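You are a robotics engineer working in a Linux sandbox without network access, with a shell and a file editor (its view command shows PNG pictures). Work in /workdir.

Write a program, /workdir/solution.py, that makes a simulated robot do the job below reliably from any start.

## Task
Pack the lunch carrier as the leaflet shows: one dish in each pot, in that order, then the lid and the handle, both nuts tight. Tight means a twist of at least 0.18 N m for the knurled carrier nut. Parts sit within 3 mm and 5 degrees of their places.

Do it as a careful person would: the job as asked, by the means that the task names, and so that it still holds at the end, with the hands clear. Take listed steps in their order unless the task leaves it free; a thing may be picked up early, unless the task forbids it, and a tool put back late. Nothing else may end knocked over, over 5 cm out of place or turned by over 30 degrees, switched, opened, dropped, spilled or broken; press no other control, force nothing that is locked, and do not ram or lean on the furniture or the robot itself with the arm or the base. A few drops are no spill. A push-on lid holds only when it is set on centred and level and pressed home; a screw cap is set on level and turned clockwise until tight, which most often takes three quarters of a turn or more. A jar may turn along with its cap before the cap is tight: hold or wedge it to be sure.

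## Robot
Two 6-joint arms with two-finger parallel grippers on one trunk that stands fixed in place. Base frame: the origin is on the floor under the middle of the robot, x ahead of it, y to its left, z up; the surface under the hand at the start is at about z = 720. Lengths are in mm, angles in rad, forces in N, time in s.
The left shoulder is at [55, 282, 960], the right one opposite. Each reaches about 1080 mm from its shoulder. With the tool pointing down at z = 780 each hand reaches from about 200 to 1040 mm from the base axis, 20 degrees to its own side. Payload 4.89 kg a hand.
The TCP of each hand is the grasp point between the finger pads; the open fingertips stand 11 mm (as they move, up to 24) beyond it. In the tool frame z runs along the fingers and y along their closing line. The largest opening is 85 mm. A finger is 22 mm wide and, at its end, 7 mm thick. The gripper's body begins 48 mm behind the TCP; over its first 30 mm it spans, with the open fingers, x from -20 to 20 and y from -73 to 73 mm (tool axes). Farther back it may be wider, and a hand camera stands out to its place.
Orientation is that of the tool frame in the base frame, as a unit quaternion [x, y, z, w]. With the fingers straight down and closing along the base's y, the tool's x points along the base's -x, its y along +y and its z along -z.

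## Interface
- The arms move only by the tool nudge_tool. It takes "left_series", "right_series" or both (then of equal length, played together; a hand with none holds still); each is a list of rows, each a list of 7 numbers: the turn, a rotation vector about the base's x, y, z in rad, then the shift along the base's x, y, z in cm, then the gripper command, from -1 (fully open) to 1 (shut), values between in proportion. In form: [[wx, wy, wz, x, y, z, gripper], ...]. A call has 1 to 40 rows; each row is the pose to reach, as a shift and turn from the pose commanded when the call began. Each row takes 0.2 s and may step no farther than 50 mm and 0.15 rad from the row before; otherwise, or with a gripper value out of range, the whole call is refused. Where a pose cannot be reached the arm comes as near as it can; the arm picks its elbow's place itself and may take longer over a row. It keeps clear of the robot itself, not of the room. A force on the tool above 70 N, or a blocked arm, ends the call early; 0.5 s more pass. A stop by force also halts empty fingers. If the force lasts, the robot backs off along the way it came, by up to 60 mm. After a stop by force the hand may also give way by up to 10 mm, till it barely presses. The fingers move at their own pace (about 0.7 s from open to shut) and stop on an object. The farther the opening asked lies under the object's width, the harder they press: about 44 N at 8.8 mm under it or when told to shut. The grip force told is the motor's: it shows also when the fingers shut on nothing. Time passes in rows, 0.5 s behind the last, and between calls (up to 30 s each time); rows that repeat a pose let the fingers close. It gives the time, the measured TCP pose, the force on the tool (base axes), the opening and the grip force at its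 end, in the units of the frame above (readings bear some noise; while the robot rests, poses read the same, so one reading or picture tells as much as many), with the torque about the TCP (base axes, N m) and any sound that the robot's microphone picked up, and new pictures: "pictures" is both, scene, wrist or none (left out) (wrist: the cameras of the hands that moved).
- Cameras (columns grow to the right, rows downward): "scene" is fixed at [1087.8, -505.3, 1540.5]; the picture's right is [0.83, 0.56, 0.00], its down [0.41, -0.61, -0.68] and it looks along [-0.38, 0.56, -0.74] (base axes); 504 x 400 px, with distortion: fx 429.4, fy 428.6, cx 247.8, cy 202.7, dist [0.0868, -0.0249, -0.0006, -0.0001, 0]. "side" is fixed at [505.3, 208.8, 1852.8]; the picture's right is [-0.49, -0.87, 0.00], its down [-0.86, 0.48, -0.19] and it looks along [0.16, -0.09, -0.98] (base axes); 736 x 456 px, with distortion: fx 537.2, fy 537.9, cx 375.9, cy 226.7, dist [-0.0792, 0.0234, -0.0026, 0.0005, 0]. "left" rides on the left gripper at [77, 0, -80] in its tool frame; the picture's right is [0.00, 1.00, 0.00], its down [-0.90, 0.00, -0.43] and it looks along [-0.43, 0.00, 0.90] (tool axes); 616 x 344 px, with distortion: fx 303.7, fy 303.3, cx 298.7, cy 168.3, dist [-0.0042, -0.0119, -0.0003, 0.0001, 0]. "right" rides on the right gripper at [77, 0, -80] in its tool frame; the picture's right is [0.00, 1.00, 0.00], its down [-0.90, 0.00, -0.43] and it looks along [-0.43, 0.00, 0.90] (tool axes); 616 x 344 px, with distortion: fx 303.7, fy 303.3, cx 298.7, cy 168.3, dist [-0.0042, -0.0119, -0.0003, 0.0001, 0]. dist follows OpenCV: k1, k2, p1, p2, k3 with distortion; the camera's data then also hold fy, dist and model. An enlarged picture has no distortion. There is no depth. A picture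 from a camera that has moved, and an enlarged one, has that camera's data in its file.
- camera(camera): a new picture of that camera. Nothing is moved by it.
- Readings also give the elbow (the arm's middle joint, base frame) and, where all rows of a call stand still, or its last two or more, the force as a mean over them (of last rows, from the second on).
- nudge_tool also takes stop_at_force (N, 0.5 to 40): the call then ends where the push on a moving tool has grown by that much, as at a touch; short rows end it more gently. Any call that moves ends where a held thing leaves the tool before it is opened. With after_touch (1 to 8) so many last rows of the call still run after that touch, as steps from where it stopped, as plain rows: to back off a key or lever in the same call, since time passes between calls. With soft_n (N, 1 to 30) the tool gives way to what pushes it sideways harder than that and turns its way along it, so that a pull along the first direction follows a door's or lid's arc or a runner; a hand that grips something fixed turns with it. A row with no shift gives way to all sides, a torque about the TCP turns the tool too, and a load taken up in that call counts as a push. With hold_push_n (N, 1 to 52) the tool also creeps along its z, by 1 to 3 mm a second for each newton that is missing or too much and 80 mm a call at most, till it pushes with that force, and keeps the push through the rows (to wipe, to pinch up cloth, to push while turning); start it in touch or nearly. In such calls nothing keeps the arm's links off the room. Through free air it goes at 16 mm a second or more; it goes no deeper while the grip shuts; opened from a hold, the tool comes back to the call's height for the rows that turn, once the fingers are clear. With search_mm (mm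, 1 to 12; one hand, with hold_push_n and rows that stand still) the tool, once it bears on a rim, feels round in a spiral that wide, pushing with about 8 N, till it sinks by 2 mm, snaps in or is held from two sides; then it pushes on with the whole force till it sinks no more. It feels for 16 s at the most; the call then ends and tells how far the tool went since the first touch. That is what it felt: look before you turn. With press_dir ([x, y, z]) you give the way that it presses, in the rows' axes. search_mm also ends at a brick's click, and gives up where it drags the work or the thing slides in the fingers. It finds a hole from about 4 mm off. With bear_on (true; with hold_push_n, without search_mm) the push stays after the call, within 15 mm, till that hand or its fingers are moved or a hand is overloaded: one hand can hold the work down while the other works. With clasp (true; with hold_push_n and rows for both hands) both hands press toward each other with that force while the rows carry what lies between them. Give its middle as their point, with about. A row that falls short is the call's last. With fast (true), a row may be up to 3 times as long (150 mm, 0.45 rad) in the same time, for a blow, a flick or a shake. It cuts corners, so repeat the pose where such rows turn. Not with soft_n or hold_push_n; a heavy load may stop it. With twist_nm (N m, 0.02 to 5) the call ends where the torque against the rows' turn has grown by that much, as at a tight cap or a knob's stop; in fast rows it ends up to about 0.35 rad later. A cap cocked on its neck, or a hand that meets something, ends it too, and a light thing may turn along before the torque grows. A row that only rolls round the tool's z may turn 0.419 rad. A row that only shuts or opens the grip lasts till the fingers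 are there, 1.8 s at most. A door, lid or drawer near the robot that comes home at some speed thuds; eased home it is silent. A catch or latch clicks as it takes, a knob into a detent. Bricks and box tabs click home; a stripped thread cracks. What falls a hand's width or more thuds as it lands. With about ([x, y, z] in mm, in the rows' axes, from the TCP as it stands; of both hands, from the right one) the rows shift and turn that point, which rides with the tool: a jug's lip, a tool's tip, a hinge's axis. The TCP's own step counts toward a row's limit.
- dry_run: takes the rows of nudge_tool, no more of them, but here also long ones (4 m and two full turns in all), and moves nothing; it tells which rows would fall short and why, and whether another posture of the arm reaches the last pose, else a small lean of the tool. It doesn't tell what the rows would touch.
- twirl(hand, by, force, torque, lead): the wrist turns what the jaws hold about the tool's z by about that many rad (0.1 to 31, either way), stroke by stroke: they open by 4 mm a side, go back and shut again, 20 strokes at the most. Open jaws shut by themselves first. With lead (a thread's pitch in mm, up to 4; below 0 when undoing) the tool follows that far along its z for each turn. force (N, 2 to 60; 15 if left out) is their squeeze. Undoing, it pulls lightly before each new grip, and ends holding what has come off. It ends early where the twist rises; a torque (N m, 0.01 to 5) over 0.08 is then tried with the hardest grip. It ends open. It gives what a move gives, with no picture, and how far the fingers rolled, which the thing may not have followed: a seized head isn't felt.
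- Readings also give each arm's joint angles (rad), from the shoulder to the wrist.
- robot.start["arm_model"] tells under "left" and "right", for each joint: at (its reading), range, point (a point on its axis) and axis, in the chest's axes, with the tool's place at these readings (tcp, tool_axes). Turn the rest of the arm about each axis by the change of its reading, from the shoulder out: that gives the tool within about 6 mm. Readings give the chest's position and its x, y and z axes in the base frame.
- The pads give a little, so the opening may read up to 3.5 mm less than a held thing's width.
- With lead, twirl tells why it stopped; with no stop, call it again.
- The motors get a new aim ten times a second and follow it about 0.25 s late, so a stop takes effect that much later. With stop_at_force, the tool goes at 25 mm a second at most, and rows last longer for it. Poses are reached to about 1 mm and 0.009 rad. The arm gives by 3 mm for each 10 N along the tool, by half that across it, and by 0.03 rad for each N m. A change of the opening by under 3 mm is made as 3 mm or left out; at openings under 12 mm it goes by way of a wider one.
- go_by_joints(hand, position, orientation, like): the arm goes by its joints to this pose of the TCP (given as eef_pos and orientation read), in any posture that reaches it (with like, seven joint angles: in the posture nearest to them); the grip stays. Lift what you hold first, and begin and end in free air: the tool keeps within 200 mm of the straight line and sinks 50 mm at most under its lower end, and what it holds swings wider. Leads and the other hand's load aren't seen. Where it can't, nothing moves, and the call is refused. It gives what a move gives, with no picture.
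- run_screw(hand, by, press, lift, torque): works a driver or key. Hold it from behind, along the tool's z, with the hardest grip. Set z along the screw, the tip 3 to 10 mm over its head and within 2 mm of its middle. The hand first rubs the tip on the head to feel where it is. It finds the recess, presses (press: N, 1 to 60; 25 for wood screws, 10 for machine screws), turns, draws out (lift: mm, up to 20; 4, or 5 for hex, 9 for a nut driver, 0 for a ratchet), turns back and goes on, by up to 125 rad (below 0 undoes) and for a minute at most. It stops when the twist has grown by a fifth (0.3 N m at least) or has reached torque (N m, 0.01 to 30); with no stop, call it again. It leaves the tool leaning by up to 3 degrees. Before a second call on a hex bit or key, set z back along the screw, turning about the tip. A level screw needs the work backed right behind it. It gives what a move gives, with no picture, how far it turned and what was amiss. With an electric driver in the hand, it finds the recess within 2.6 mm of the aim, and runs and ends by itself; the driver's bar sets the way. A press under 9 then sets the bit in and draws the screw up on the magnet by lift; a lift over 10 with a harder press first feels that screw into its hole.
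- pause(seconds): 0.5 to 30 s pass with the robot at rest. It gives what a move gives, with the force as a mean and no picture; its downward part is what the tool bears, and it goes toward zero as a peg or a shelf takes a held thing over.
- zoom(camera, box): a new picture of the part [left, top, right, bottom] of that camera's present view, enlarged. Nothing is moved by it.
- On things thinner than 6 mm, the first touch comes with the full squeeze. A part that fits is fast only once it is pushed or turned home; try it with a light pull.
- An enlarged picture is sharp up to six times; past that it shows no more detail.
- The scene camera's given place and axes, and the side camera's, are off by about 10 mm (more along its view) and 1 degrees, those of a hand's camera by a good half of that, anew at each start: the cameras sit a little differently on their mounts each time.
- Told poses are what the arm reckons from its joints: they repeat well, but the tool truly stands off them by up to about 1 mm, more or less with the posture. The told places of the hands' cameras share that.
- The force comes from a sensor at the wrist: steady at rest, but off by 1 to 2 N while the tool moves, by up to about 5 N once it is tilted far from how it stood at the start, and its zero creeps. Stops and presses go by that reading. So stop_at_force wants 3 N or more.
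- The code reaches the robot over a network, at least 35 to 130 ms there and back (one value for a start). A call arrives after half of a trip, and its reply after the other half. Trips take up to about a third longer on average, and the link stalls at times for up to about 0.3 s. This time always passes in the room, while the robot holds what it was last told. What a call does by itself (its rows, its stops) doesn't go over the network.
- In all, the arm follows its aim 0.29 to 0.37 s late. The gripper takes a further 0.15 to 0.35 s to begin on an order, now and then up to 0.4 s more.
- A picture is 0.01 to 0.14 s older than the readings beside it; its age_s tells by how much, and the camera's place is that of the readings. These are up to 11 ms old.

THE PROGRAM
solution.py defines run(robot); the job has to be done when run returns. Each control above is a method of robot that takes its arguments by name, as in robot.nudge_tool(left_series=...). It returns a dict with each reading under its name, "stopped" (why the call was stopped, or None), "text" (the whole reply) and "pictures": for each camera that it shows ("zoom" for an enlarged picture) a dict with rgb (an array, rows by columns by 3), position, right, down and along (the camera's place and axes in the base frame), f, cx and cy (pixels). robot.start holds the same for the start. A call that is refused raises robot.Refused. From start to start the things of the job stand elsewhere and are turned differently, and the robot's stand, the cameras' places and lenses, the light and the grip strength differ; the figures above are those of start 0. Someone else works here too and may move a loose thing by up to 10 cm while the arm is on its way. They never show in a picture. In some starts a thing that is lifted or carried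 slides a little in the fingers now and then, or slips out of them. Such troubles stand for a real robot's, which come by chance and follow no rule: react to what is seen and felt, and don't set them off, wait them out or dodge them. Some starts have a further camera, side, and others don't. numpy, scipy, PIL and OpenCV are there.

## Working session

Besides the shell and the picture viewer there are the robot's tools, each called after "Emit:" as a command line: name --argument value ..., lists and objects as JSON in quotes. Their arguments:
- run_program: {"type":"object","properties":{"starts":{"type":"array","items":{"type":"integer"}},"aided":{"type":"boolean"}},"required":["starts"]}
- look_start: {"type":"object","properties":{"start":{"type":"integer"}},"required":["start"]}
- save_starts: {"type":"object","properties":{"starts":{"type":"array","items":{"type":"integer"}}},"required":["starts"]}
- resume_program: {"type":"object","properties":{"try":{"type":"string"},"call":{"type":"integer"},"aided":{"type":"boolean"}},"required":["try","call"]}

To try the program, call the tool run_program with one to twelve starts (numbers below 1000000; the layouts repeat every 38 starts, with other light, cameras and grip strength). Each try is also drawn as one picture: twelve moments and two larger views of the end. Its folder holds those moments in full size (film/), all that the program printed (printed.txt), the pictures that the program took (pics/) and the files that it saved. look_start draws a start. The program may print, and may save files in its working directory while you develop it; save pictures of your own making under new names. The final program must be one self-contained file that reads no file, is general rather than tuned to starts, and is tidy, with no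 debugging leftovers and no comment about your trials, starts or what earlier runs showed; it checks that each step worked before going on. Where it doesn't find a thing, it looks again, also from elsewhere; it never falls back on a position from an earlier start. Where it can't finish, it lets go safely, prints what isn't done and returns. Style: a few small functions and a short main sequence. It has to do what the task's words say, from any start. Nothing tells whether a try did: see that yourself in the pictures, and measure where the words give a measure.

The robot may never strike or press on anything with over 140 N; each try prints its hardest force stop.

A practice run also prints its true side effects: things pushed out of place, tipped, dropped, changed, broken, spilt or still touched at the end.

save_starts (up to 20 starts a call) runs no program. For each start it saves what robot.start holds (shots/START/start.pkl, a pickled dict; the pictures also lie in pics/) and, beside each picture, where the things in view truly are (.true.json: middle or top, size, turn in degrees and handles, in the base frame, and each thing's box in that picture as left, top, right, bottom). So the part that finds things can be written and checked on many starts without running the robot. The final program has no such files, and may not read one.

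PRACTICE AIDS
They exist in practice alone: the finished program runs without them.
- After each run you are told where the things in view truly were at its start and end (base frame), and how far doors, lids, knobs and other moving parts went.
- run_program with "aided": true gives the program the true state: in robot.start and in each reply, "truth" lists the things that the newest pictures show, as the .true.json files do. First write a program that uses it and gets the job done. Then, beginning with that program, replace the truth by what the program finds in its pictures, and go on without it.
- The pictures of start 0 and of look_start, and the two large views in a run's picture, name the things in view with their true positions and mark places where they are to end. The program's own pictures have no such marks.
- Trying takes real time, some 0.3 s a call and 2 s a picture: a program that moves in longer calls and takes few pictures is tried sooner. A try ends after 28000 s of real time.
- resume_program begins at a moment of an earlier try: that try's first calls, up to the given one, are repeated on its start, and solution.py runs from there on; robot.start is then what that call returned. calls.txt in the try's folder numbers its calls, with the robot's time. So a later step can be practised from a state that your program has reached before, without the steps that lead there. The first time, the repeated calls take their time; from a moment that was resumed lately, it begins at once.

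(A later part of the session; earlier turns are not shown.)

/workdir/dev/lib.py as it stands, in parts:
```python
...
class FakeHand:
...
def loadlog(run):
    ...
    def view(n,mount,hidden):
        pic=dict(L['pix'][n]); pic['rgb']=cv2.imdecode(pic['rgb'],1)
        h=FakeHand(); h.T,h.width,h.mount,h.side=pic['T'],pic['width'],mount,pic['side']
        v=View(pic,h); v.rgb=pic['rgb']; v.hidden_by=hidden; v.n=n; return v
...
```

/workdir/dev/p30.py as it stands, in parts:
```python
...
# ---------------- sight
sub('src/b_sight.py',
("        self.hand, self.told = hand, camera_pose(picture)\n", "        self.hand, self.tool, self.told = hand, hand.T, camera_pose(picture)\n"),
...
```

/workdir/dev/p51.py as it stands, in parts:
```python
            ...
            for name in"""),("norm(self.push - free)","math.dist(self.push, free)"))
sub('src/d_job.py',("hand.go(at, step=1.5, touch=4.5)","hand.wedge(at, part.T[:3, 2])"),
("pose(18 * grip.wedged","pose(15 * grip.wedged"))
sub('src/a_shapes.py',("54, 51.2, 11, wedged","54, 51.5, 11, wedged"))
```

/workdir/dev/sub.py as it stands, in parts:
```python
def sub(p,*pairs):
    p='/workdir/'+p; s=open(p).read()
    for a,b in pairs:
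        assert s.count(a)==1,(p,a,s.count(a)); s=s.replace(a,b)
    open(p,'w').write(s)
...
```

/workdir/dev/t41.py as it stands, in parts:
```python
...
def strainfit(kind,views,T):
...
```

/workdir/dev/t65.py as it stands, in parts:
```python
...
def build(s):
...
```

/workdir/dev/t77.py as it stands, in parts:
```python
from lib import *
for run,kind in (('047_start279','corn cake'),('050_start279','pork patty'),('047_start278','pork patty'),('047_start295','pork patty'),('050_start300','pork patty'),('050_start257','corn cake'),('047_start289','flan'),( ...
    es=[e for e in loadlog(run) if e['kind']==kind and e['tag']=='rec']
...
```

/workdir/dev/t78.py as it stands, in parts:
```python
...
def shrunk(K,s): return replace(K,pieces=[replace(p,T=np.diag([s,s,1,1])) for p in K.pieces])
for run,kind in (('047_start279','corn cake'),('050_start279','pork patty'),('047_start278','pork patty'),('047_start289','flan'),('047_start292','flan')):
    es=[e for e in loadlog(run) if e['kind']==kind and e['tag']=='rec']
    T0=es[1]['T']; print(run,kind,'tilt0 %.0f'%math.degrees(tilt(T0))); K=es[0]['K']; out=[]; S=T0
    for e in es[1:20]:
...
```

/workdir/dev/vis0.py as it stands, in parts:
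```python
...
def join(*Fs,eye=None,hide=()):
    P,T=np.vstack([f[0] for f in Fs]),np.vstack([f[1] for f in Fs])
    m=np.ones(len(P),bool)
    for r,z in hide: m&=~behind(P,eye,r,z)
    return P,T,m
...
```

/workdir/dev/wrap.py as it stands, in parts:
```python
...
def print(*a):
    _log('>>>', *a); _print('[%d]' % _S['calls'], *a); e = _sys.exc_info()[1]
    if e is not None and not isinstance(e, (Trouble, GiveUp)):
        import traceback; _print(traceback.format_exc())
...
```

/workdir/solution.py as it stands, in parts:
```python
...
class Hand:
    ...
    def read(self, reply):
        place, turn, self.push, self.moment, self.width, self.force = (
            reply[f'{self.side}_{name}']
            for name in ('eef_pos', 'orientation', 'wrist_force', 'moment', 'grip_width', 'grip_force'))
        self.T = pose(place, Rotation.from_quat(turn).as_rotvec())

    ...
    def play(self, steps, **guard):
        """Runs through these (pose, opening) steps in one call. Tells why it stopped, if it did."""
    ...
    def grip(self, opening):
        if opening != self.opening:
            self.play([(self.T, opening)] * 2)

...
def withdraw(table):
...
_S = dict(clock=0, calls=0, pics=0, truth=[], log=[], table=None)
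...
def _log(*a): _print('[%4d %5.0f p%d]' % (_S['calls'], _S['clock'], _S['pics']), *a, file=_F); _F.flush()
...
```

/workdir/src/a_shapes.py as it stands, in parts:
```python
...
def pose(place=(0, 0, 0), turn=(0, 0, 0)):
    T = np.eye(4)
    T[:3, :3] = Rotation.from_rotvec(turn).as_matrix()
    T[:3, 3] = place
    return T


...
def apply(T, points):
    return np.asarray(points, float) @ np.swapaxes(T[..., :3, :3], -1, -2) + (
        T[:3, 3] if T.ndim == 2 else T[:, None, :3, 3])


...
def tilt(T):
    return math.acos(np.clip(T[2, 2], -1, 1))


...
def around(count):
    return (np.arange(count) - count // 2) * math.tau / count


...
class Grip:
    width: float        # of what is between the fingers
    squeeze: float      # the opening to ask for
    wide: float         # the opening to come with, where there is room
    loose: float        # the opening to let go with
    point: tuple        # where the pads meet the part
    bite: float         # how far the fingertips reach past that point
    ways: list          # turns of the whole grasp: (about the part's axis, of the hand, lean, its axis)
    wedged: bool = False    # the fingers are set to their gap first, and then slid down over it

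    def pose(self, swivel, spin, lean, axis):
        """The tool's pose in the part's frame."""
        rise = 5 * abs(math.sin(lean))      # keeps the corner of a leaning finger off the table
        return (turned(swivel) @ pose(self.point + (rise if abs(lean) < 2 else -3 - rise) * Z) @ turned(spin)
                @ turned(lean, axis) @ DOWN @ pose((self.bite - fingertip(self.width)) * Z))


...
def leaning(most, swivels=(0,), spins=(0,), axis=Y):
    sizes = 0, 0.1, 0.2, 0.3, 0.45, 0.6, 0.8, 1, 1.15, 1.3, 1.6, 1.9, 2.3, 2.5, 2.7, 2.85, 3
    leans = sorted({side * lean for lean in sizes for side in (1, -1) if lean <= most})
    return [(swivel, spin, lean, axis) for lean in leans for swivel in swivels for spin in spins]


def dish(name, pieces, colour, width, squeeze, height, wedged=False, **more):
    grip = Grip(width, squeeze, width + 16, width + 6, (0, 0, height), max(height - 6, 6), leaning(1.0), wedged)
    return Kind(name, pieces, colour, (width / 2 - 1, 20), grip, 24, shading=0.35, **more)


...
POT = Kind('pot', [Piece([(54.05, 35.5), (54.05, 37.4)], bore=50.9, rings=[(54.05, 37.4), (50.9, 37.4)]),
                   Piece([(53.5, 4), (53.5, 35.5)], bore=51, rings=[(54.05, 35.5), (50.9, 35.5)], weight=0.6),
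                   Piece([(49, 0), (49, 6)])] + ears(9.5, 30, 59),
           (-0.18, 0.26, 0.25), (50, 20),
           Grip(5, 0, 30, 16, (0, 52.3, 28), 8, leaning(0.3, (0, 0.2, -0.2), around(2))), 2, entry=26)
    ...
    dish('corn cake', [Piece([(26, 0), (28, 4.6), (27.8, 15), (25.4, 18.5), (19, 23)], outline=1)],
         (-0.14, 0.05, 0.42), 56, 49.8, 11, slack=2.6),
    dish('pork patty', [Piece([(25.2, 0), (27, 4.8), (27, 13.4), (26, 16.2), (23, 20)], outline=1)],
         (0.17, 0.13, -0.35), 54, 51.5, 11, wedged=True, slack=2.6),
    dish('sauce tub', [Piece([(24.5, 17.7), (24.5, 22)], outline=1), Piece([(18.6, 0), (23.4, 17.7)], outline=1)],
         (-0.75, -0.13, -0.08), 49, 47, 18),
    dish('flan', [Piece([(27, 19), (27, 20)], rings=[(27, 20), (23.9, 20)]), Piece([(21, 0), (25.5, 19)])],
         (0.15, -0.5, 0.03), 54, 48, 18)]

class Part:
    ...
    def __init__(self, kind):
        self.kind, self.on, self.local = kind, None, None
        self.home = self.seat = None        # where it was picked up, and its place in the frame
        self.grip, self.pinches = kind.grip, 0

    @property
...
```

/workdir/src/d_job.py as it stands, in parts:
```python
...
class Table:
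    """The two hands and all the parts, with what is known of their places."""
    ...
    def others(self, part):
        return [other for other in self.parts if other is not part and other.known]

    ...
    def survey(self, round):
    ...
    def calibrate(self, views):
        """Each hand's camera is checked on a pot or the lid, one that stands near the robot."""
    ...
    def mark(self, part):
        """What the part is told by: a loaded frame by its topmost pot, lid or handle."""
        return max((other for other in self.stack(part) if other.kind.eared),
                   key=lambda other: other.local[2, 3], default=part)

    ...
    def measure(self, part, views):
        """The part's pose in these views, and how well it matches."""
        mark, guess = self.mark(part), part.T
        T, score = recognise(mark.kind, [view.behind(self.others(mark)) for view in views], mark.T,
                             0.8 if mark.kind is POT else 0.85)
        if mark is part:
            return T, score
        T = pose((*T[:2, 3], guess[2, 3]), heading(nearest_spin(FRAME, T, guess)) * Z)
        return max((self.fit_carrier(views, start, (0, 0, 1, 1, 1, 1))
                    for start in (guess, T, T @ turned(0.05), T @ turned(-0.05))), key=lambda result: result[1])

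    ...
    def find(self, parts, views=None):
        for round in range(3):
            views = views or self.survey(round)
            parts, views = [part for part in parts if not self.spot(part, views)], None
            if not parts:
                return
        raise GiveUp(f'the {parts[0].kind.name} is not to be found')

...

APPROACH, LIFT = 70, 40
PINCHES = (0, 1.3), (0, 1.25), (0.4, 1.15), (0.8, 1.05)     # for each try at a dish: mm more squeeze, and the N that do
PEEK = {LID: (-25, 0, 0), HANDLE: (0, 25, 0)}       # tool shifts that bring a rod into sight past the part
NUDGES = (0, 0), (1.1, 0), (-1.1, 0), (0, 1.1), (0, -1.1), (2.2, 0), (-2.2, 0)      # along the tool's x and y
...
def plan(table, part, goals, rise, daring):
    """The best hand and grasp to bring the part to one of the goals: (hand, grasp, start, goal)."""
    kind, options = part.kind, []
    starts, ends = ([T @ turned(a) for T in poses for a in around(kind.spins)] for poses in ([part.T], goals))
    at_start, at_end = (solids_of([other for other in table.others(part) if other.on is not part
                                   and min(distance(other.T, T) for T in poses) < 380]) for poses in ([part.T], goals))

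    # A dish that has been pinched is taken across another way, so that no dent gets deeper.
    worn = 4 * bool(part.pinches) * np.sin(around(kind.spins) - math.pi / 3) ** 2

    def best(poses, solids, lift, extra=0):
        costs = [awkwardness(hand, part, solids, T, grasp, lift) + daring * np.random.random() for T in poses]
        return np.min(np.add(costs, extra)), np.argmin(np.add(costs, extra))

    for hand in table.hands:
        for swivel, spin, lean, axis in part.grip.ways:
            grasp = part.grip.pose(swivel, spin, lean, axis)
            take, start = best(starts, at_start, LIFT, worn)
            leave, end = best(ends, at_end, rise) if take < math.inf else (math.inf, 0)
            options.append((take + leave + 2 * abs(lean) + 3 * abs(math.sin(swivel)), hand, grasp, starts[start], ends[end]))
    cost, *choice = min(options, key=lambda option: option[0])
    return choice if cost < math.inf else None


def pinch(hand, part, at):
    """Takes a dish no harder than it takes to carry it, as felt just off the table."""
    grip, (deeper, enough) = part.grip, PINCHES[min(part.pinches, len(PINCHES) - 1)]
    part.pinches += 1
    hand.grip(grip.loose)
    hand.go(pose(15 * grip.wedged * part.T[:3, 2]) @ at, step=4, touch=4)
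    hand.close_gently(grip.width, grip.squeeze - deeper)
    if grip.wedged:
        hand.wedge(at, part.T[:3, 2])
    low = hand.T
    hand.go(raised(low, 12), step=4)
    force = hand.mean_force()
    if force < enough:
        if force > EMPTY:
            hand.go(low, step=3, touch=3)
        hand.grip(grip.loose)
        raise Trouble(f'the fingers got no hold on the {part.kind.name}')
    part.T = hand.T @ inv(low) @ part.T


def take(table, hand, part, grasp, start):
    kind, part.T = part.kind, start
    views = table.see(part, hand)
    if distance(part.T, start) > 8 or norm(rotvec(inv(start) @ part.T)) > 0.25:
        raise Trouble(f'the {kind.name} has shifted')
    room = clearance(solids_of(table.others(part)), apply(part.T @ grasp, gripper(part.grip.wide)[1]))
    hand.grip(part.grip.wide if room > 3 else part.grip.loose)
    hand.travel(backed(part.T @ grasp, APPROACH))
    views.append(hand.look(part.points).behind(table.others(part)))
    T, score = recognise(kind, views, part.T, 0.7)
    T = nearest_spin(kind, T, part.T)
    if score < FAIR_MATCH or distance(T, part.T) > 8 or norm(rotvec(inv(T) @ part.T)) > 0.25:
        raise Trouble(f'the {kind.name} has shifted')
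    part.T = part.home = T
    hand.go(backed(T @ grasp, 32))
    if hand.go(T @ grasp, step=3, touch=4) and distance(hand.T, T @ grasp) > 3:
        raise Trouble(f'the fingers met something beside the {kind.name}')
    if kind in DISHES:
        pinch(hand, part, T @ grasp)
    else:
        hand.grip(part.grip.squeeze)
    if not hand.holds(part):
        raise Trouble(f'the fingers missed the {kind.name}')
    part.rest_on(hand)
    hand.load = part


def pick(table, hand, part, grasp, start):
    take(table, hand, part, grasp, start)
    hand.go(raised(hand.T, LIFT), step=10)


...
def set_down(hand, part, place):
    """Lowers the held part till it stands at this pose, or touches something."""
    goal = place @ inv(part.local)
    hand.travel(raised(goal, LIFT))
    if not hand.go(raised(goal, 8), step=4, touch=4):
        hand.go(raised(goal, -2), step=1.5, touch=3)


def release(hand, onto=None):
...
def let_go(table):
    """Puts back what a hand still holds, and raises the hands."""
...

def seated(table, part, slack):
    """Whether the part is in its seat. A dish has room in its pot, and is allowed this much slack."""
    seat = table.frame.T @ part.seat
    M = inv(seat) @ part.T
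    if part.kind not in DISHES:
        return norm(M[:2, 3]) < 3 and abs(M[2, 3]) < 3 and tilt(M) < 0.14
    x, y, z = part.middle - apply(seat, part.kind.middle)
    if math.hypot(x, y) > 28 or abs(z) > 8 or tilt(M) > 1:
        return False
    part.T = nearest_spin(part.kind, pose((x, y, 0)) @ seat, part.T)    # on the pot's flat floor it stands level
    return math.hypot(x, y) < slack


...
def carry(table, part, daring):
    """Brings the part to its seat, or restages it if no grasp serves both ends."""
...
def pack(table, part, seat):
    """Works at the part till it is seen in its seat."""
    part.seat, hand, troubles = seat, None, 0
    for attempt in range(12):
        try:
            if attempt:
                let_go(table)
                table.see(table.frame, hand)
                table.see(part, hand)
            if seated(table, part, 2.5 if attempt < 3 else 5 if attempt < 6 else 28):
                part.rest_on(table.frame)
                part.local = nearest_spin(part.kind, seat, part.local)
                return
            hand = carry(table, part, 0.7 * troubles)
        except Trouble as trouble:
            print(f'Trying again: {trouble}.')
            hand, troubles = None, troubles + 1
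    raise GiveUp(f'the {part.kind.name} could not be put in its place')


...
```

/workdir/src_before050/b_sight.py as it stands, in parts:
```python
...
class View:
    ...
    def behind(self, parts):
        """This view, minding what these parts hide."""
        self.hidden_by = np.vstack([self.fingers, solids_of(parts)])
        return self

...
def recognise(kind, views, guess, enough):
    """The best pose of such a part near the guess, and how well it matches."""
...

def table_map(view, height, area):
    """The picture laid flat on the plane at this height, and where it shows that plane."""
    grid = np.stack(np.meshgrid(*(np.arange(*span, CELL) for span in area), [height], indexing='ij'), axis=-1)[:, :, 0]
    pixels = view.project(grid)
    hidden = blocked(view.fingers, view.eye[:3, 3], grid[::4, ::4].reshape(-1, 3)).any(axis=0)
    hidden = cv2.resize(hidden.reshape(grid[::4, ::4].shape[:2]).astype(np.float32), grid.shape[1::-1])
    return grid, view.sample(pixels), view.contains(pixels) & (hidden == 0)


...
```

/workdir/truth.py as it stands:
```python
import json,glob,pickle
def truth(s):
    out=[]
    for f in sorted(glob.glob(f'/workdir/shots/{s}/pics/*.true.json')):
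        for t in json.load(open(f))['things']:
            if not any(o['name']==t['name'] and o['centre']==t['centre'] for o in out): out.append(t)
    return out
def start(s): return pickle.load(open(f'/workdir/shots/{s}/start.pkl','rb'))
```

```bash
cd /workdir; cat > dev/t79.py <<'EOF'
from lib import *
from t41 import strainfit
def shrunk(K,s): return replace(K,pieces=[replace(p,T=np.diag([s,s,1,1])) for p in K.pieces])
for run,kind in (('047_start279','corn cake'),('047_start278','pork patty'),('047_start289','flan'),('047_start292','flan'),('047_start295','pork patty')):
    es=[e for e in loadlog(run) if e['kind']==kind and e['tag']=='rec']
    T0=es[1]['T']; print(run,kind,'tilt0 %.0f'%math.degrees(tilt(T0))); K=es[0]['K']; out=[]; S=T0
    for e in es[3:16]:
        if norm(e['T'][:2,3]-T0[:2,3])>30: continue
        vs=e['get'](); r=[(*recognise(shrunk(K,s),vs,S,0.85 if len(vs)==2 else 0.7),s) for s in (1,.97,.94)]
        S,q,s=max(r,key=lambda x:x[1]); R=pose((*(apply(S,K.middle)-apply(T0,K.middle))[:2],0))@T0
        p,ev,a,qq=strainfit(K,vs,R); d=apply(S,K.middle)-apply(R,K.middle)-(*p[:2],0)
        out.append('%d(%d): s%.2f %.2f t%.0f d%.1f z%.1f'%(e['n'],len(vs),s,q,math.degrees(math.acos(min(1,S[:3,2]@T0[:3,2]))),norm(d[:2]),d[2]))
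    print('   '+' | '.join(out))
EOF
PYTHONPATH=dev:$PYTHONPATH python dev/t79.py
```

```text
047_start279 corn cake tilt0 0
   182(2): s0.97 0.85 t0 d0.2 z-0.2 | 190(2): s0.97 0.87 t22 d1.0 z-1.4 | 194(3): s0.97 0.83 t0 d0.1 z0.5 | 218(2): s0.94 0.90 t0 d0.0 z0.3 | 226(2): s0.94 0.93 t0 d0.0 z-0.1 | 230(3): s0.94 0.96 t5 d0.4 z-0.5 | 254(2): s0.94 0.85 t0 d0.2 z0.6 | 262(2): s0.94 0.87 t0 d0.2 z0.8 | 266(3): s0.94 0.90 t4 d0.4 z0.1 | 279(2): s0.94 0.89 t0 d0.1 z0.8 | 287(2): s0.94 0.95 t6 d0.3 z-0.2 | 291(3): s0.94 0.95 t0 d0.0 z-0.0 | 304(2): s0.94 0.95 t7 d0.4 z0.4
047_start278 pork patty tilt0 0
   276(2): s1.00 0.99 t0 d0.0 z0.7 | 284(2): s1.00 1.00 t0 d0.0 z0.2 | 288(3): s1.00 0.99 t0 d0.1 z0.2 | 312(2): s0.97 0.91 t9 d0.4 z1.4 | 320(2): s0.97 0.88 t0 d0.2 z-0.1 | 324(3): s0.97 0.88 t0 d0.2 z-0.1 | 348(2): s0.97 0.86 t0 d0.3 z-0.2 | 356(2): s0.97 0.92 t9 d0.4 z1.2 | 360(3): s0.97 0.93 t11 d0.4 z1.3
047_start289 flan tilt0 0
   489(2): s0.97 0.93 t4 d0.5 z-0.3 | 497(2): s0.97 0.90 t3 d0.5 z-0.1 | 501(3): s0.97 0.84 t3 d0.3 z0.2
047_start292 flan tilt0 0
   556(2): s0.97 0.97 t4 d0.4 z0.2 | 564(2): s0.97 0.96 t4 d0.5 z-0.1 | 568(3): s0.97 0.86 t4 d0.4 z0.1
047_start295 pork patty tilt0 19
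   272(2): s1.00 0.98 t1 d0.1 z-0.4 | 280(2): s1.00 0.97 t1 d0.1 z-0.4 | 284(3): s1.00 0.96 t1 d0.1 z-0.3 | 308(2): s1.00 0.98 t1 d0.1 z-0.2 | 325(2): s1.00 0.92 t4 d0.1 z0.9 | 333(2): s1.00 0.99 t4 d0.2 z-2.6 | 337(3): s1.00 0.96 t10 d0.3 z-1.9 | 361(2): s1.00 0.98 t8 d0.4 z-0.8 | 369(2): s1.00 0.97 t8 d0.4 z-0.7 | 373(3): s1.00 0.97 t3 d0.1 z-1.3 | 397(2): s1.00 0.96 t1 d0.0 z0.1 | 405(2): s1.00 0.99 t3 d0.2 z-0.8 | 409(3): s1.00 0.97 t4 d0.2 z-1.2
```

```bash
cd /workdir; cat > dev/p52.py <<'EOF'
from sub import *
sub('src/a_shapes.py',
("    wedged: bool = False    # the fingers are set to their gap first, and then slid down over it\n",
 "    tighter: float = 0      # how much more to squeeze a dish that gave no hold\n    wedged: bool = False    # the fingers are set to their gap first, and then slid down over it\n"),
("def dish(name, pieces, colour, width, squeeze, height, wedged=False, **more):\n    grip = Grip(width, squeeze, width + 16, width + 6, (0, 0, height), max(height - 6, 6), leaning(1.0), wedged)",
 "def dish(name, pieces, colour, width, squeeze, tighter, height, wedged=False, **more):\n    grip = Grip(width, squeeze, width + 16, width + 6, (0, 0, height), max(height - 6, 6), leaning(1.0), tighter, wedged)"),
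("56, 49.8, 11, slack","56, 50.3, 1.5, 11, slack"),("54, 51.5, 11, wedged","54, 52.1, 0.2, 11, wedged"),("49, 47, 18)","49, 47, 0.4, 18)"),("54, 48, 18)","54, 48, 0.6, 18)"),
("        self.grip, self.pinches = kind.grip, 0\n","        self.grip, self.misses = kind.grip, 0\n"),
)
sub('src/b_sight.py',
("""def table_map(view, height, area):
""",'''def locate(part, views, enough):
    """Recognises the part near where it was. A dish that was pinched in vain may be dented, and so smaller."""
    kind, scales = part.kind, (0.97, 0.94) if part.misses else ()
    shapes = [replace(kind, pieces=[replace(piece, T=np.diag([s, s, 1, 1])) for piece in kind.pieces]) for s in scales]
    return max((recognise(shape, views, part.T, enough) for shape in [kind] + shapes), key=lambda result: result[1])


def table_map(view, height, area):
'''))
sub('src/d_job.py',
("""        T, score = recognise(mark.kind, [view.behind(self.others(mark)) for view in views], mark.T,
                             0.8 if mark.kind is POT else 0.85)
""","""        T, score = locate(mark, [view.behind(self.others(mark)) for view in views], 0.8 if mark.kind is POT else 0.85)
"""),
("PINCHES = (0, 1.3), (0, 1.25), (0.4, 1.15), (0.8, 1.05)     # for each try at a dish: mm more squeeze, and the N that do\n",""),
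("""    # A dish that has been pinched is taken across another way, so that no dent gets deeper.
    worn = 4 * bool(part.pinches) * np.sin(around(kind.spins) - math.pi / 3) ** 2
""","""    # A dish that gave no hold is taken across another way, so that no dent gets deeper.
    worn = 6 * bool(part.misses) * np.sin(around(kind.spins) - 1.3) ** 2
"""),
("""    grip, (deeper, enough) = part.grip, PINCHES[min(part.pinches, len(PINCHES) - 1)]
    part.pinches += 1
""","""    grip, rung = part.grip, min(part.misses // 2, 3)
"""),
("grip.squeeze - deeper)","grip.squeeze - rung * grip.tighter)"),
("    if force < enough:\n","    if force < CARRYING - 0.06 * rung:\n        part.misses += 1\n"),
("APPROACH, LIFT = 70, 40\n","APPROACH, LIFT = 70, 40\nCARRYING = 1.28     # N of grip that carry a dish\n"),
("    T, score = recognise(kind, views, part.T, 0.7)\n","    T, score = locate(part, views, 0.7)\n"),
('''def seated(table, part, slack):
    """Whether the part is in its seat. A dish has room in its pot, and is allowed this much slack."""''',
'''def seated(table, part, slacks):
    """Whether the part is in its seat. A dish has room in its pot, and is allowed the next of these slacks."""'''),
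("    return math.hypot(x, y) < slack\n","    return math.hypot(x, y) < next(slacks, math.inf)\n"),
("""    part.seat, hand, troubles = seat, None, 0
    for attempt in range(12):
""","""    part.seat, hand, troubles, slacks = seat, None, 0, iter((2.5, 2.5, 3, 5, 5))
    for attempt in range(20):
"""),
("seated(table, part, 2.5 if attempt < 3 else 5 if attempt < 6 else 28)","seated(table, part, slacks)"),
("hand = carry(table, part, 0.7 * troubles)","hand = carry(table, part, 0.7 * max(troubles - part.misses, 0))"),
)
EOF
PYTHONPATH=dev:$PYTHONPATH python dev/p52.py
cat > dev/x19.py <<'EOF'

def _sample(hand, n):
    out = []
    for _ in range(n):
        r = hand.robot.dry_run(**{hand.side + '_series': [[0] * 6 + [float(np.clip(1 - (hand.opening - 0.4) / 42.55, -1, 1))]]})
        if hand.side + '_grip_width' not in r: r = hand.robot.pause(seconds=0.5)
        out.append((r['clock'], r[hand.side + '_grip_width'], r[hand.side + '_grip_force']))
    return np.array(out)
def _show(tag, a):
    _log(tag, 'dt %.2f' % np.diff(a[:, 0]).mean(), ' '.join('%.1f/%.1f' % (w, f) for _, w, f in a))
def _wedge(self, at, axis):
    free = self.push
    for height in np.arange(10.5, -2, -1.5):
        t = _S['clock']; self.play([(pose(height * axis) @ at, self.opening)] * 3); _log('  step', height, '%.2f' % (_S['clock'] - t), self.width, self.force, self.push)
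        if height < 4: _show('   h', _sample(self, 10))
        if self.force > 3 or math.dist(self.push, free) > 5: break
Hand.wedge = _wedge
CARRYING = 0.9
def _try(table, part, gap, turn):
    part.grip = replace(part.kind.grip, squeeze=gap); part.misses = turn
    hand, grasp, start, end = plan(table, part, [part.T], LIFT, 0); _log('TRY', part.kind.name, gap)
    try:
        pick(table, hand, part, grasp, start); _show('  air', _sample(hand, 40))
        set_down(hand, part, part.home); release(hand)
    except Trouble as t:
        _log(t)
        with suppress(Trouble): let_go(table)
def _run(robot):
    table = Table(robot); views = table.survey(0); table.calibrate(views); table.find(table.dishes[::-1], views); corn, patty, tub, flan = table.dishes
    for gap, turn in ((52.1, 0), (52.1, 1), (52.1, 1), (51.5, 1), (51.5, 1)): _try(table, patty, gap, turn)
    _try(table, corn, 50.3, 0); _try(table, flan, 48, 0); _try(table, tub, 47, 0)
    withdraw(table)
EOF
cat > dev/bx.py <<'EOF'
import subprocess,sys
subprocess.run('python /workdir/dev/build.py dev',shell=True)
s=open('/workdir/solution.py').read()+open(sys.argv[1]).read()
open('/workdir/solution.py','w').write(s); compile(s,'s','exec')
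EOF
python dev/bx.py dev/x19.py
```

```text
1516 lines
```

Emit:
run_program --starts '[279]'

```text
start 279: the program ran to its end; ended at 989 s after 1182 calls; force stops 0; side effects: none; picture: runs/051_start279/film.png
truly, at the start (base frame, mm): lunch carrier frame middle [790.0, -76.0, 816.0], turned -90.0 degrees; carrier pot middle [870.0, 212.0, 749.0], turned 175.0 degrees; thick corn cake middle [782.0, -449.0, 744.0], turned -163.0 degrees; carrier pot middle [640.0, 152.0, 749.0], turned -124.0 degrees; pork patty middle [605.0, -382.0, 741.0], turned -175.0 degrees; carrier pot middle [838.0, 374.0, 747.0], turned 179.0 degrees; green sauce tub middle [796.0, -217.0, 741.0], turned 20.0 degrees; carrier pot middle [619.0, 354.0, 749.0], turned 44.0 degrees; little caramel flan middle [771.0, -340.0, 744.0], turned -77.0 degrees; carrier lid middle [669.0, -241.0, 744.0], turned -90.0 degrees; carrier handle middle [649.0, -41.0, 760.0], turned -77.0 degrees; knurled carrier nut middle [923.0, 10.0, 728.0], turned -36.0 degrees; knurled carrier nut middle [871.0, -301.0, 738.0], turned 142.0 degrees; green serving mat middle [741.0, -421.0, 732.0], turned -90.0 degrees; lunch board middle [740.0, -76.0, 725.0], turned -90.0 degrees
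truly, at the end (base frame, mm): lunch carrier frame middle [790.0, -76.0, 816.0], turned -90.0 degrees; carrier pot middle [870.0, 212.0, 749.0], turned 175.0 degrees; thick corn cake middle [783.0, -450.0, 744.0], turned -164.0 degrees; carrier pot middle [639.0, 152.0, 749.0], turned -124.0 degrees; pork patty middle [607.0, -386.0, 741.0], turned -166.0 degrees; carrier pot middle [838.0, 376.0, 747.0], turned 179.0 degrees; green sauce tub middle [796.0, -217.0, 741.0], turned 20.0 degrees; carrier pot middle [619.0, 354.0, 749.0], turned 44.0 degrees; little caramel flan middle [773.0, -341.0, 744.0], turned -77.0 degrees; carrier lid middle [669.0, -241.0, 744.0], turned -90.0 degrees; carrier handle middle [649.0, -41.0, 760.0], turned -77.0 degrees; knurled carrier nut middle [923.0, 10.0, 728.0], turned -36.0 degrees; knurled carrier nut middle [871.0, -301.0, 738.0], turned 142.0 degrees
[1182] END 989 s
```

```bash
cd /workdir; grep -v " see \|PLAN\|calibr" runs/051_start279/log.txt | sed 's/^\[[^]]*\]//' | grep -v "step \(10.5\|9.0\|7.5\|6.0\)" | cut -c1-420
```

```text
 TRY pork patty 52.1
   step 4.5 1.40 52.4 0.0 [-0.5, -0.5, -0.7]
   step 3.0 1.30 52.4 0.1 [0.0, -0.3, -0.3]
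    h dt 1.19 52.4/0.2 52.4/1.1 52.4/0.7 52.4/0.2 52.4/0.3 52.4/0.1 52.4/0.1 52.4/0.3 52.4/0.1 52.4/0.2
   step 1.5 1.40 52.4 0.3 [0.1, -0.2, 0.6]
    h dt 1.19 52.4/0.5 52.4/0.8 52.4/1.6 52.4/1.2 52.4/0.6 52.4/0.7 52.8/0.3 52.8/0.8 52.8/1.4 52.4/0.4
   step 0.0 1.30 52.4 1.0 [0.2, 0.0, 0.5]
    h dt 1.18 52.4/1.0 52.4/1.1 52.4/0.7 52.8/1.3 52.4/1.3 52.4/1.3 52.8/1.3 52.4/1.0 52.8/1.0 52.8/1.3
   step -1.5 1.40 52.4 1.0 [-0.4, -1.0, 0.9]
    h dt 1.19 52.8/1.1 52.4/1.1 52.4/1.3 52.4/1.4 52.4/1.2 52.4/0.9 52.4/1.1 52.4/0.9 52.4/1.3 52.4/0.7
    pinch pork patty opening 52.1 width 52.4 forces [0.98] short -1.5 calls 97
   air dt 1.19 52.4/1.2 52.4/1.4 52.4/1.3 52.4/0.5 52.4/0.8 52.4/0.9 52.4/0.8 52.4/1.1 52.4/0.9 52.4/1.4 52.4/0.5 52.4/1.2 52.4/0.8 52.4/1.4 52.4/1.2 52.4/0.8 52.4/1.0 52.4/0.9 52.4/0.4 52.4/1.0 52.4/1.3 52.4/0.5 52.4/1.3 52.4/0.8 52.4/0.5 52.4/1.3 52.4/1.1 52.4/0.9 52.4/1.2 52.4/1.1 52.4/1.0 52.4/1.2 52.4/1.0 52.4/0.9 52.4/0.5 52.4/1.5 52.4/1.0 52.4/1.2 52.4/1.1 52.4/0.8
    release pork patty [ 604.87 -383.88  727.83] gf 1.2
 TRY pork patty 52.1
   step 4.5 1.30 51.7 0.2 [-1.0, 0.1, -0.3]
   step 3.0 1.30 51.7 0.9 [-0.5, -0.3, 0.6]
    h dt 1.19 51.7/1.1 52.1/1.3 51.7/0.9 52.1/0.5 52.1/1.1 52.1/0.7 52.1/1.0 52.1/1.6 52.1/1.2 51.7/1.1
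   step 1.5 1.30 52.1 0.6 [-0.3, 0.0, 1.5]
    h dt 1.19 52.1/0.7 52.1/1.2 52.1/1.1 52.1/0.8 52.1/0.8 52.1/1.0 52.1/1.0 52.1/1.1 52.1/1.2 52.1/1.2
   step 0.0 1.30 52.1 1.3 [-1.0, -0.3, 1.0]
    h dt 1.19 52.1/1.5 52.1/1.4 52.1/1.5 52.1/1.3 52.1/2.0 52.1/1.3 52.1/1.4 52.1/1.4 52.1/2.0 52.1/1.8
   step -1.5 1.30 52.1 1.6 [-0.5, -0.8, 1.8]
    h dt 1.19 52.1/1.9 52.1/2.2 52.1/1.7 52.1/1.7 52.1/1.8 52.1/1.6 52.1/1.8 52.1/2.2 52.1/1.6 52.1/2.1
    pinch pork patty opening 52.1 width 52.1 forces [1.74] short -2.2 calls 97
   air dt 1.19 52.1/1.3 52.1/1.7 52.1/1.8 52.1/2.0 52.1/1.5 52.1/1.9 52.1/1.7 52.1/1.4 52.1/1.8 52.1/1.5 52.1/1.9 52.1/1.2 52.1/1.1 52.1/1.4 52.1/1.8 52.1/1.2 52.1/1.5 52.1/1.5 52.1/1.8 52.1/1.3 52.1/1.4 52.1/1.5 52.1/1.3 52.1/1.5 52.1/1.8 52.1/2.2 52.1/1.3 52.1/1.7 52.1/1.2 52.1/1.5 52.1/1.5 52.1/1.3 52.1/1.4 52.1/1.8 52.1/1.5 52.1/1.4 52.1/1.1 52.1/1.6 52.1/1.6 52.1/1.4
    stop right stopped in row 8 (right hand): the force on the tool changed [604.3, -385.5, 753.4] [-0.6, -0.6, 0.0] 52.1 []
    release pork patty [ 604.01 -385.2   729.19] gf 1.8
 TRY pork patty 52.1
   step 4.5 1.30 52.1 0.1 [-0.6, -0.1, 0.2]
   step 3.0 1.40 52.4 1.1 [-0.7, -1.4, 0.5]
    h dt 1.18 52.4/1.3 52.4/0.9 52.4/1.3 52.4/0.6 52.4/1.1 52.4/1.1 52.4/1.3 52.4/0.6 52.4/1.1 52.4/1.3
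   step 1.5 1.50 52.4 0.9 [-0.9, -0.3, 1.6]
    h dt 1.19 52.4/1.6 52.4/1.3 52.4/0.8 52.4/0.8 52.4/1.3 52.4/1.0 52.4/0.6 52.4/1.2 52.4/1.3 52.4/1.6
   step 0.0 1.30 52.4 1.8 [0.0, -0.2, 0.7]
    h dt 1.22 52.4/1.5 52.4/1.3 52.4/1.3 52.4/1.1 52.4/0.9 52.4/0.6 52.4/1.5 52.4/1.5 52.4/1.1 52.4/1.3
   step -1.5 1.30 52.4 1.4 [-0.7, -0.5, 1.4]
    h dt 1.19 52.4/1.9 52.4/1.5 52.4/2.0 52.4/1.4 52.4/1.5 52.4/0.9 52.4/1.6 52.4/0.9 52.4/1.0 52.4/2.1
    pinch pork patty opening 52.1 width 52.4 forces [1.3] short -1.8 calls 97
   air dt 1.19 52.4/1.4 52.4/0.9 52.4/1.5 52.4/1.4 52.4/1.9 52.4/0.2 52.4/1.4 52.4/1.3 52.4/1.2 52.4/1.8 52.4/1.2 52.4/1.0 52.4/1.2 52.4/2.0 52.4/1.3 52.4/1.2 52.4/1.4 52.4/1.5 52.4/1.2 52.4/1.3 52.4/1.0 52.4/1.4 52.4/2.0 52.4/1.5 52.4/1.6 52.4/1.6 52.4/1.7 52.4/0.9 52.4/0.6 52.4/1.3 52.4/2.0 52.4/1.0 52.4/1.3 52.4/1.5 52.4/1.4 52.4/1.3 52.4/1.5 52.4/0.7 52.4/1.3 52.4/1.3
    release pork patty [ 605.52 -384.93  727.73] gf 1.3
 TRY pork patty 51.5
   step 4.5 1.30 51.7 0.8 [-0.2, -0.8, 0.6]
   step 3.0 1.30 51.7 0.9 [-0.6, -0.4, 1.1]
    h dt 1.19 51.7/0.8 51.7/1.1 51.7/0.3 51.7/0.8 51.7/1.3 51.7/0.9 51.7/1.2 51.7/1.3 51.7/1.1 51.7/1.3
   step 1.5 1.30 51.7 0.6 [-0.6, -0.4, 1.4]
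    h dt 1.19 51.7/1.3 51.7/1.7 51.7/1.1 51.7/1.0 51.7/1.3 51.7/1.6 51.7/1.3 51.7/1.2 51.7/1.6 51.7/1.4
   step 0.0 1.30 52.1 2.4 [-1.2, -0.2, 2.1]
    h dt 1.20 52.1/1.6 52.1/1.4 52.1/2.3 52.1/1.3 52.1/2.1 52.1/2.0 52.1/1.9 52.1/1.9 52.1/1.9 52.1/1.7
   step -1.5 1.40 52.1 2.9 [-0.4, 0.1, 2.4]
    h dt 1.19 52.1/1.8 52.1/2.8 52.1/2.5 52.1/2.9 52.1/2.5 52.1/2.3 52.1/2.2 52.1/2.3 52.1/2.1 52.1/1.6
    pinch pork patty opening 51.5 width 52.1 forces [1.94] short -2.7 calls 98
   air dt 1.20 52.1/1.7 52.1/2.0 52.1/1.8 52.1/2.3 52.1/1.8 52.1/1.9 52.1/2.0 52.1/1.9 52.1/2.1 52.1/1.7 52.1/2.2 52.1/1.9 52.1/2.1 52.1/2.7 52.1/1.8 52.1/2.5 52.1/1.9 52.1/1.8 52.1/2.6 52.1/1.7 52.1/2.3 52.1/2.2 52.1/1.6 52.1/2.1 52.1/2.0 52.1/2.3 52.1/2.3 52.1/2.0 52.1/2.2 52.1/1.6 52.1/2.1 52.1/2.2 52.1/1.6 52.1/1.8 52.1/2.5 52.1/1.8 52.1/2.7 52.1/2.2 52.1/2.2 52.1/2.3
    release pork patty [ 604.88 -385.58  728.6 ] gf 2.5
 TRY pork patty 51.5
   step 4.5 1.40 51.3 1.2 [-0.2, -1.0, 0.4]
   step 3.0 1.30 51.7 1.5 [-1.1, -1.0, 0.8]
    h dt 1.19 51.7/1.3 51.7/1.5 51.7/1.7 51.7/1.6 51.7/1.7 51.7/1.7 51.7/1.6 51.7/0.8 51.7/0.5 51.7/0.8
   step 1.5 1.30 51.7 2.2 [-0.3, -0.9, 1.4]
    h dt 1.19 51.7/1.4 51.7/2.6 51.7/1.9 51.7/1.6 51.7/2.3 51.7/2.1 51.7/1.8 51.7/1.9 51.7/2.0 51.7/1.9
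   step 0.0 1.30 51.7 2.6 [-0.2, -0.9, 1.8]
    h dt 1.19 51.7/2.0 51.7/2.2 51.7/1.9 51.7/2.1 51.7/1.9 51.7/2.1 51.7/1.9 51.7/2.5 51.7/1.8 51.7/1.8
   step -1.5 1.30 52.1 2.4 [-0.1, -0.9, 1.3]
    h dt 1.18 52.1/2.2 52.1/3.1 52.1/2.3 52.1/2.7 52.1/2.7 52.1/2.9 52.1/2.6 52.1/3.2 52.1/2.5 52.1/2.3
    pinch pork patty opening 51.5 width 52.1 forces [2.34] short -2.4 calls 98
   air dt 1.20 52.1/2.4 52.1/2.5 52.1/2.8 52.1/2.4 52.1/2.9 52.1/2.1 52.1/2.0 52.1/2.2 52.1/2.3 52.1/2.3 52.1/2.2 52.1/1.5 52.1/2.5 52.1/2.4 52.1/2.2 52.1/2.6 52.1/1.7 52.1/2.3 52.1/2.4 52.1/2.9 52.1/2.4 52.1/1.9 52.1/2.0 52.1/2.6 52.1/2.2 52.1/2.4 52.1/1.9 52.1/2.1 52.1/2.3 52.1/2.5 52.1/2.0 52.1/2.3 52.1/2.0 52.1/2.6 52.1/1.8 52.1/2.6 52.1/2.2 52.1/1.9 52.1/2.4 52.1/2.0
    release pork patty [ 606.61 -386.99  728.94] gf 2.4
 TRY corn cake 50.3
    stop right stopped in row 5 (right hand): the held thing left the tool; [783.3, -450.9, 755.9] [-0.5, -0.5, -0.3] 53.2 []
    pinch corn cake opening 50.3 width 49.0 forces [2.08] short -1.3 calls 10
   air dt 1.20 49.0/2.1 49.0/1.9 49.0/1.7 49.0/2.3 49.0/2.0 49.0/1.8 49.0/2.0 49.0/2.0 49.0/2.0 49.0/2.1 49.0/2.3 49.0/1.8 49.0/1.8 49.0/2.2 49.0/1.8 49.0/2.2 49.0/1.8 49.0/2.5 49.0/2.3 49.0/2.1 49.0/1.9 49.0/2.4 49.0/2.3 49.0/2.0 49.0/2.4 49.0/2.0 49.0/2.4 49.0/1.8 49.0/1.8 49.0/2.1 49.0/2.7 49.0/2.1 49.0/2.4 49.0/2.7 49.0/2.4 49.0/2.0 49.0/2.0 49.0/2.1 49.0/2.1 49.0/2.0
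    release corn cake [ 782.82 -450.17  730.98] gf 2.6
 TRY flan 48
    stop right stopped in row 5 (right hand): the held thing left the tool; [772.0, -341.8, 759.2] [-0.3, -0.7, -0.1] 47.9 []
    pinch flan opening 60.0 width 60.0 forces [0.68] short -11.9 calls 12
 the fingers got no hold on the flan
 TRY sauce tub 47
 the sauce tub has shifted
 >>> END 989 s
```

```bash
cd /workdir
cat > dev/x20.py <<'EOF'

def _run(robot):
    hand = Hand(robot, 'right')
    for a, b, rows in ((55.3, 52.1, 2), (60, 52.1, 2), (48, 52.1, 2)):
        out = []
        for i in range(14):
            hand.play([(hand.T, a)] * rows); hand.play([(hand.T, b)] * rows); out.append('%.1f' % (hand.width - b))
            if i < 3: hand.read(robot.pause(seconds=0.5)); out[-1] += '>%.1f' % (hand.width - b)
        print(a, b, ' '.join(out))
EOF
python dev/bx.py dev/x20.py
```

```text
1516 lines
```

Emit:
run_program --starts '[279,292,278]'

```text
start 279: the program ran to its end; ended at 134 s after 93 calls; force stops 0; side effects: none; picture: runs/052_start279/film.png
truly, at the start (base frame, mm): lunch carrier frame middle [790.0, -76.0, 816.0], turned -90.0 degrees; carrier pot middle [870.0, 212.0, 749.0], turned 175.0 degrees; thick corn cake middle [782.0, -449.0, 744.0], turned -163.0 degrees; carrier pot middle [640.0, 152.0, 749.0], turned -124.0 degrees; pork patty middle [605.0, -382.0, 741.0], turned -175.0 degrees; carrier pot middle [838.0, 374.0, 747.0], turned 179.0 degrees; green sauce tub middle [796.0, -217.0, 741.0], turned 20.0 degrees; carrier pot middle [619.0, 354.0, 749.0], turned 44.0 degrees; little caramel flan middle [771.0, -340.0, 744.0], turned -77.0 degrees; carrier lid middle [669.0, -241.0, 744.0], turned -90.0 degrees; carrier handle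 middle [649.0, -41.0, 760.0], turned -77.0 degrees; knurled carrier nut middle [923.0, 10.0, 728.0], turned -36.0 degrees; knurled carrier nut middle [871.0, -301.0, 738.0], turned 142.0 degrees; green serving mat middle [741.0, -421.0, 732.0], turned -90.0 degrees; lunch board middle [740.0, -76.0, 725.0], turned -90.0 degrees
truly, at the end (base frame, mm): lunch carrier frame middle [790.0, -76.0, 816.0], turned -90.0 degrees; carrier pot middle [870.0, 212.0, 749.0], turned 175.0 degrees; thick corn cake middle [782.0, -449.0, 744.0], turned -163.0 degrees; carrier pot middle [640.0, 152.0, 749.0], turned -124.0 degrees; pork patty middle [605.0, -382.0, 741.0], turned -175.0 degrees; carrier pot middle [838.0, 374.0, 747.0], turned 179.0 degrees; green sauce tub middle [796.0, -217.0, 741.0], turned 20.0 degrees; carrier pot middle [619.0, 354.0, 749.0], turned 44.0 degrees; little caramel flan middle [771.0, -340.0, 744.0], turned -77.0 degrees; carrier lid middle [669.0, -241.0, 744.0], turned -90.0 degrees; carrier handle middle [649.0, -41.0, 760.0], turned -77.0 degrees; knurled carrier nut middle [923.0, 10.0, 728.0], turned -36.0 degrees; knurled carrier nut middle [871.0, -301.0, 738.0], turned 142.0 degrees; green serving mat middle [741.0, -421.0, 732.0], turned -90.0 degrees; lunch board middle [740.0, -76.0, 725.0], turned -90.0 degrees
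[31] 55.3 52.1 0.3>0.3 0.3>0.3 0.3>0.3 0.3 0.3 0.3 0.3 0.3 0.3 0.3 0.3 0.3 0.3 0.3
[62] 60 52.1 0.3>0.3 0.3>0.3 0.3>0.3 0.3 0.3 0.3 0.3 0.3 0.3 0.3 0.3 0.3 0.3 0.3
[93] 48 52.1 0.3>0.3 0.3>0.3 0.3>0.3 0.3 0.3 0.3 0.3 0.3 0.3 0.3 0.3 0.3 0.3 0.3
[93] END 134 s

start 292: the program ran to its end; ended at 126 s after 93 calls; force stops 0; side effects: none; picture: runs/052_start292/film.png
truly, at the start (base frame, mm): lunch carrier frame middle [762.0, 26.0, 816.0], turned -89.0 degrees; carrier pot middle [828.0, 220.0, 749.0], turned -117.0 degrees; thick corn cake middle [589.0, -338.0, 740.0], turned -68.0 degrees; carrier pot middle [623.0, 218.0, 749.0], turned 79.0 degrees; pork patty middle [758.0, -385.0, 745.0], turned -41.0 degrees; carrier pot middle [859.0, 434.0, 748.0], turned -108.0 degrees; green sauce tub middle [678.0, -284.0, 745.0], turned 122.0 degrees; carrier pot middle [621.0, 413.0, 749.0], turned -53.0 degrees; little caramel flan middle [669.0, -366.0, 744.0], turned -89.0 degrees; carrier lid middle [643.0, -142.0, 744.0], turned -89.0 degrees; carrier handle middle [627.0, 23.0, 760.0], turned -89.0 degrees; knurled carrier nut middle [782.0, -168.0, 738.0], turned -57.0 degrees; knurled carrier nut middle [825.0, -237.0, 738.0], turned 36.0 degrees; green serving mat middle [718.0, -320.0, 732.0], turned -89.0 degrees; lunch board middle [712.0, 25.0, 725.0], turned -89.0 degrees
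truly, at the end (base frame, mm): lunch carrier frame middle [762.0, 26.0, 816.0], turned -89.0 degrees; carrier pot middle [828.0, 220.0, 749.0], turned -117.0 degrees; thick corn cake middle [589.0, -338.0, 740.0], turned -68.0 degrees; carrier pot middle [623.0, 218.0, 749.0], turned 79.0 degrees; pork patty middle [758.0, -385.0, 745.0], turned -41.0 degrees; carrier pot middle [859.0, 434.0, 748.0], turned -108.0 degrees; green sauce tub middle [678.0, -284.0, 745.0], turned 122.0 degrees; carrier pot middle [621.0, 413.0, 749.0], turned -53.0 degrees; little caramel flan middle [669.0, -366.0, 744.0], turned -89.0 degrees; carrier lid middle [643.0, -142.0, 744.0], turned -89.0 degrees; carrier handle middle [627.0, 23.0, 760.0], turned -89.0 degrees; knurled carrier nut middle [782.0, -168.0, 738.0], turned -57.0 degrees; knurled carrier nut middle [825.0, -237.0, 738.0], turned 36.0 degrees; green serving mat middle [718.0, -320.0, 732.0], turned -89.0 degrees; lunch board middle [712.0, 25.0, 725.0], turned -89.0 degrees
[31] 55.3 52.1 0.3>0.3 0.3>0.3 0.3>0.3 0.3 0.3 0.3 0.3 0.3 0.3 0.3 0.3 0.3 0.3 0.3
[62] 60 52.1 0.3>0.3 0.3>0.3 0.3>0.3 0.3 0.3 0.3 0.3 0.3 0.3 0.3 0.3 0.3 0.3 0.3
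[93] 48 52.1 0.3>0.3 0.3>0.3 0.3>0.3 0.3 0.3 0.3 0.3 0.3 0.3 0.3 0.3 0.3 0.3 0.3
[93] END 126 s

start 278: the program ran to its end; ended at 133 s after 93 calls; force stops 0; side effects: none; picture: runs/052_start278/film.png
truly, at the start (base frame, mm): lunch carrier frame middle [794.0, -33.0, 816.0], turned -90.0 degrees; carrier pot middle [816.0, 143.0, 749.0], turned -90.0 degrees; thick corn cake middle [797.0, -367.0, 744.0], turned 3.0 degrees; carrier pot middle [672.0, 142.0, 749.0], turned -90.0 degrees; pork patty middle [715.0, -436.0, 745.0], turned 82.0 degrees; carrier pot middle [854.0, 386.0, 749.0], turned 47.0 degrees; green sauce tub middle [589.0, -38.0, 738.0], turned -98.0 degrees; carrier pot middle [662.0, 417.0, 747.0], turned 78.0 degrees; little caramel flan middle [615.0, -368.0, 740.0], turned -142.0 degrees; carrier lid middle [714.0, -236.0, 744.0], turned -164.0 degrees; carrier handle middle [659.0, -33.0, 760.0], turned -90.0 degrees; knurled carrier nut middle [927.0, -169.0, 728.0], turned 165.0 degrees; knurled carrier nut middle [883.0, -272.0, 738.0], turned -30.0 degrees; green serving mat middle [745.0, -378.0, 732.0], turned -90.0 degrees; lunch board middle [744.0, -33.0, 725.0], turned -90.0 degrees
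truly, at the end (base frame, mm): lunch carrier frame middle [794.0, -33.0, 816.0], turned -90.0 degrees; carrier pot middle [816.0, 143.0, 749.0], turned -90.0 degrees; thick corn cake middle [797.0, -367.0, 744.0], turned 3.0 degrees; carrier pot middle [672.0, 142.0, 749.0], turned -90.0 degrees; pork patty middle [715.0, -436.0, 745.0], turned 82.0 degrees; carrier pot middle [854.0, 386.0, 749.0], turned 47.0 degrees; green sauce tub middle [589.0, -38.0, 738.0], turned -98.0 degrees; carrier pot middle [662.0, 417.0, 747.0], turned 78.0 degrees; little caramel flan middle [615.0, -368.0, 740.0], turned -142.0 degrees; carrier lid middle [714.0, -236.0, 744.0], turned -164.0 degrees; carrier handle middle [659.0, -33.0, 760.0], turned -90.0 degrees; knurled carrier nut middle [927.0, -169.0, 728.0], turned 165.0 degrees; knurled carrier nut middle [883.0, -272.0, 738.0], turned -30.0 degrees; green serving mat middle [745.0, -378.0, 732.0], turned -90.0 degrees; lunch board middle [744.0, -33.0, 725.0], turned -90.0 degrees
[31] 55.3 52.1 0.4>0.4 0.4>0.4 0.4>0.4 0.4 0.4 0.4 0.4 0.4 0.4 0.4 0.4 0.4 0.4 0.4
[62] 60 52.1 0.4>0.4 0.4>0.4 0.4>0.4 0.4 0.4 0.4 0.4 0.4 0.4 0.4 0.4 0.4 0.4 0.4
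[93] 48 52.1 0.4>0.4 0.4>0.4 0.4>0.4 0.4 0.4 0.4 0.4 0.4 0.4 0.4 0.4 0.4 0.4 0.4
[93] END 133 s
```

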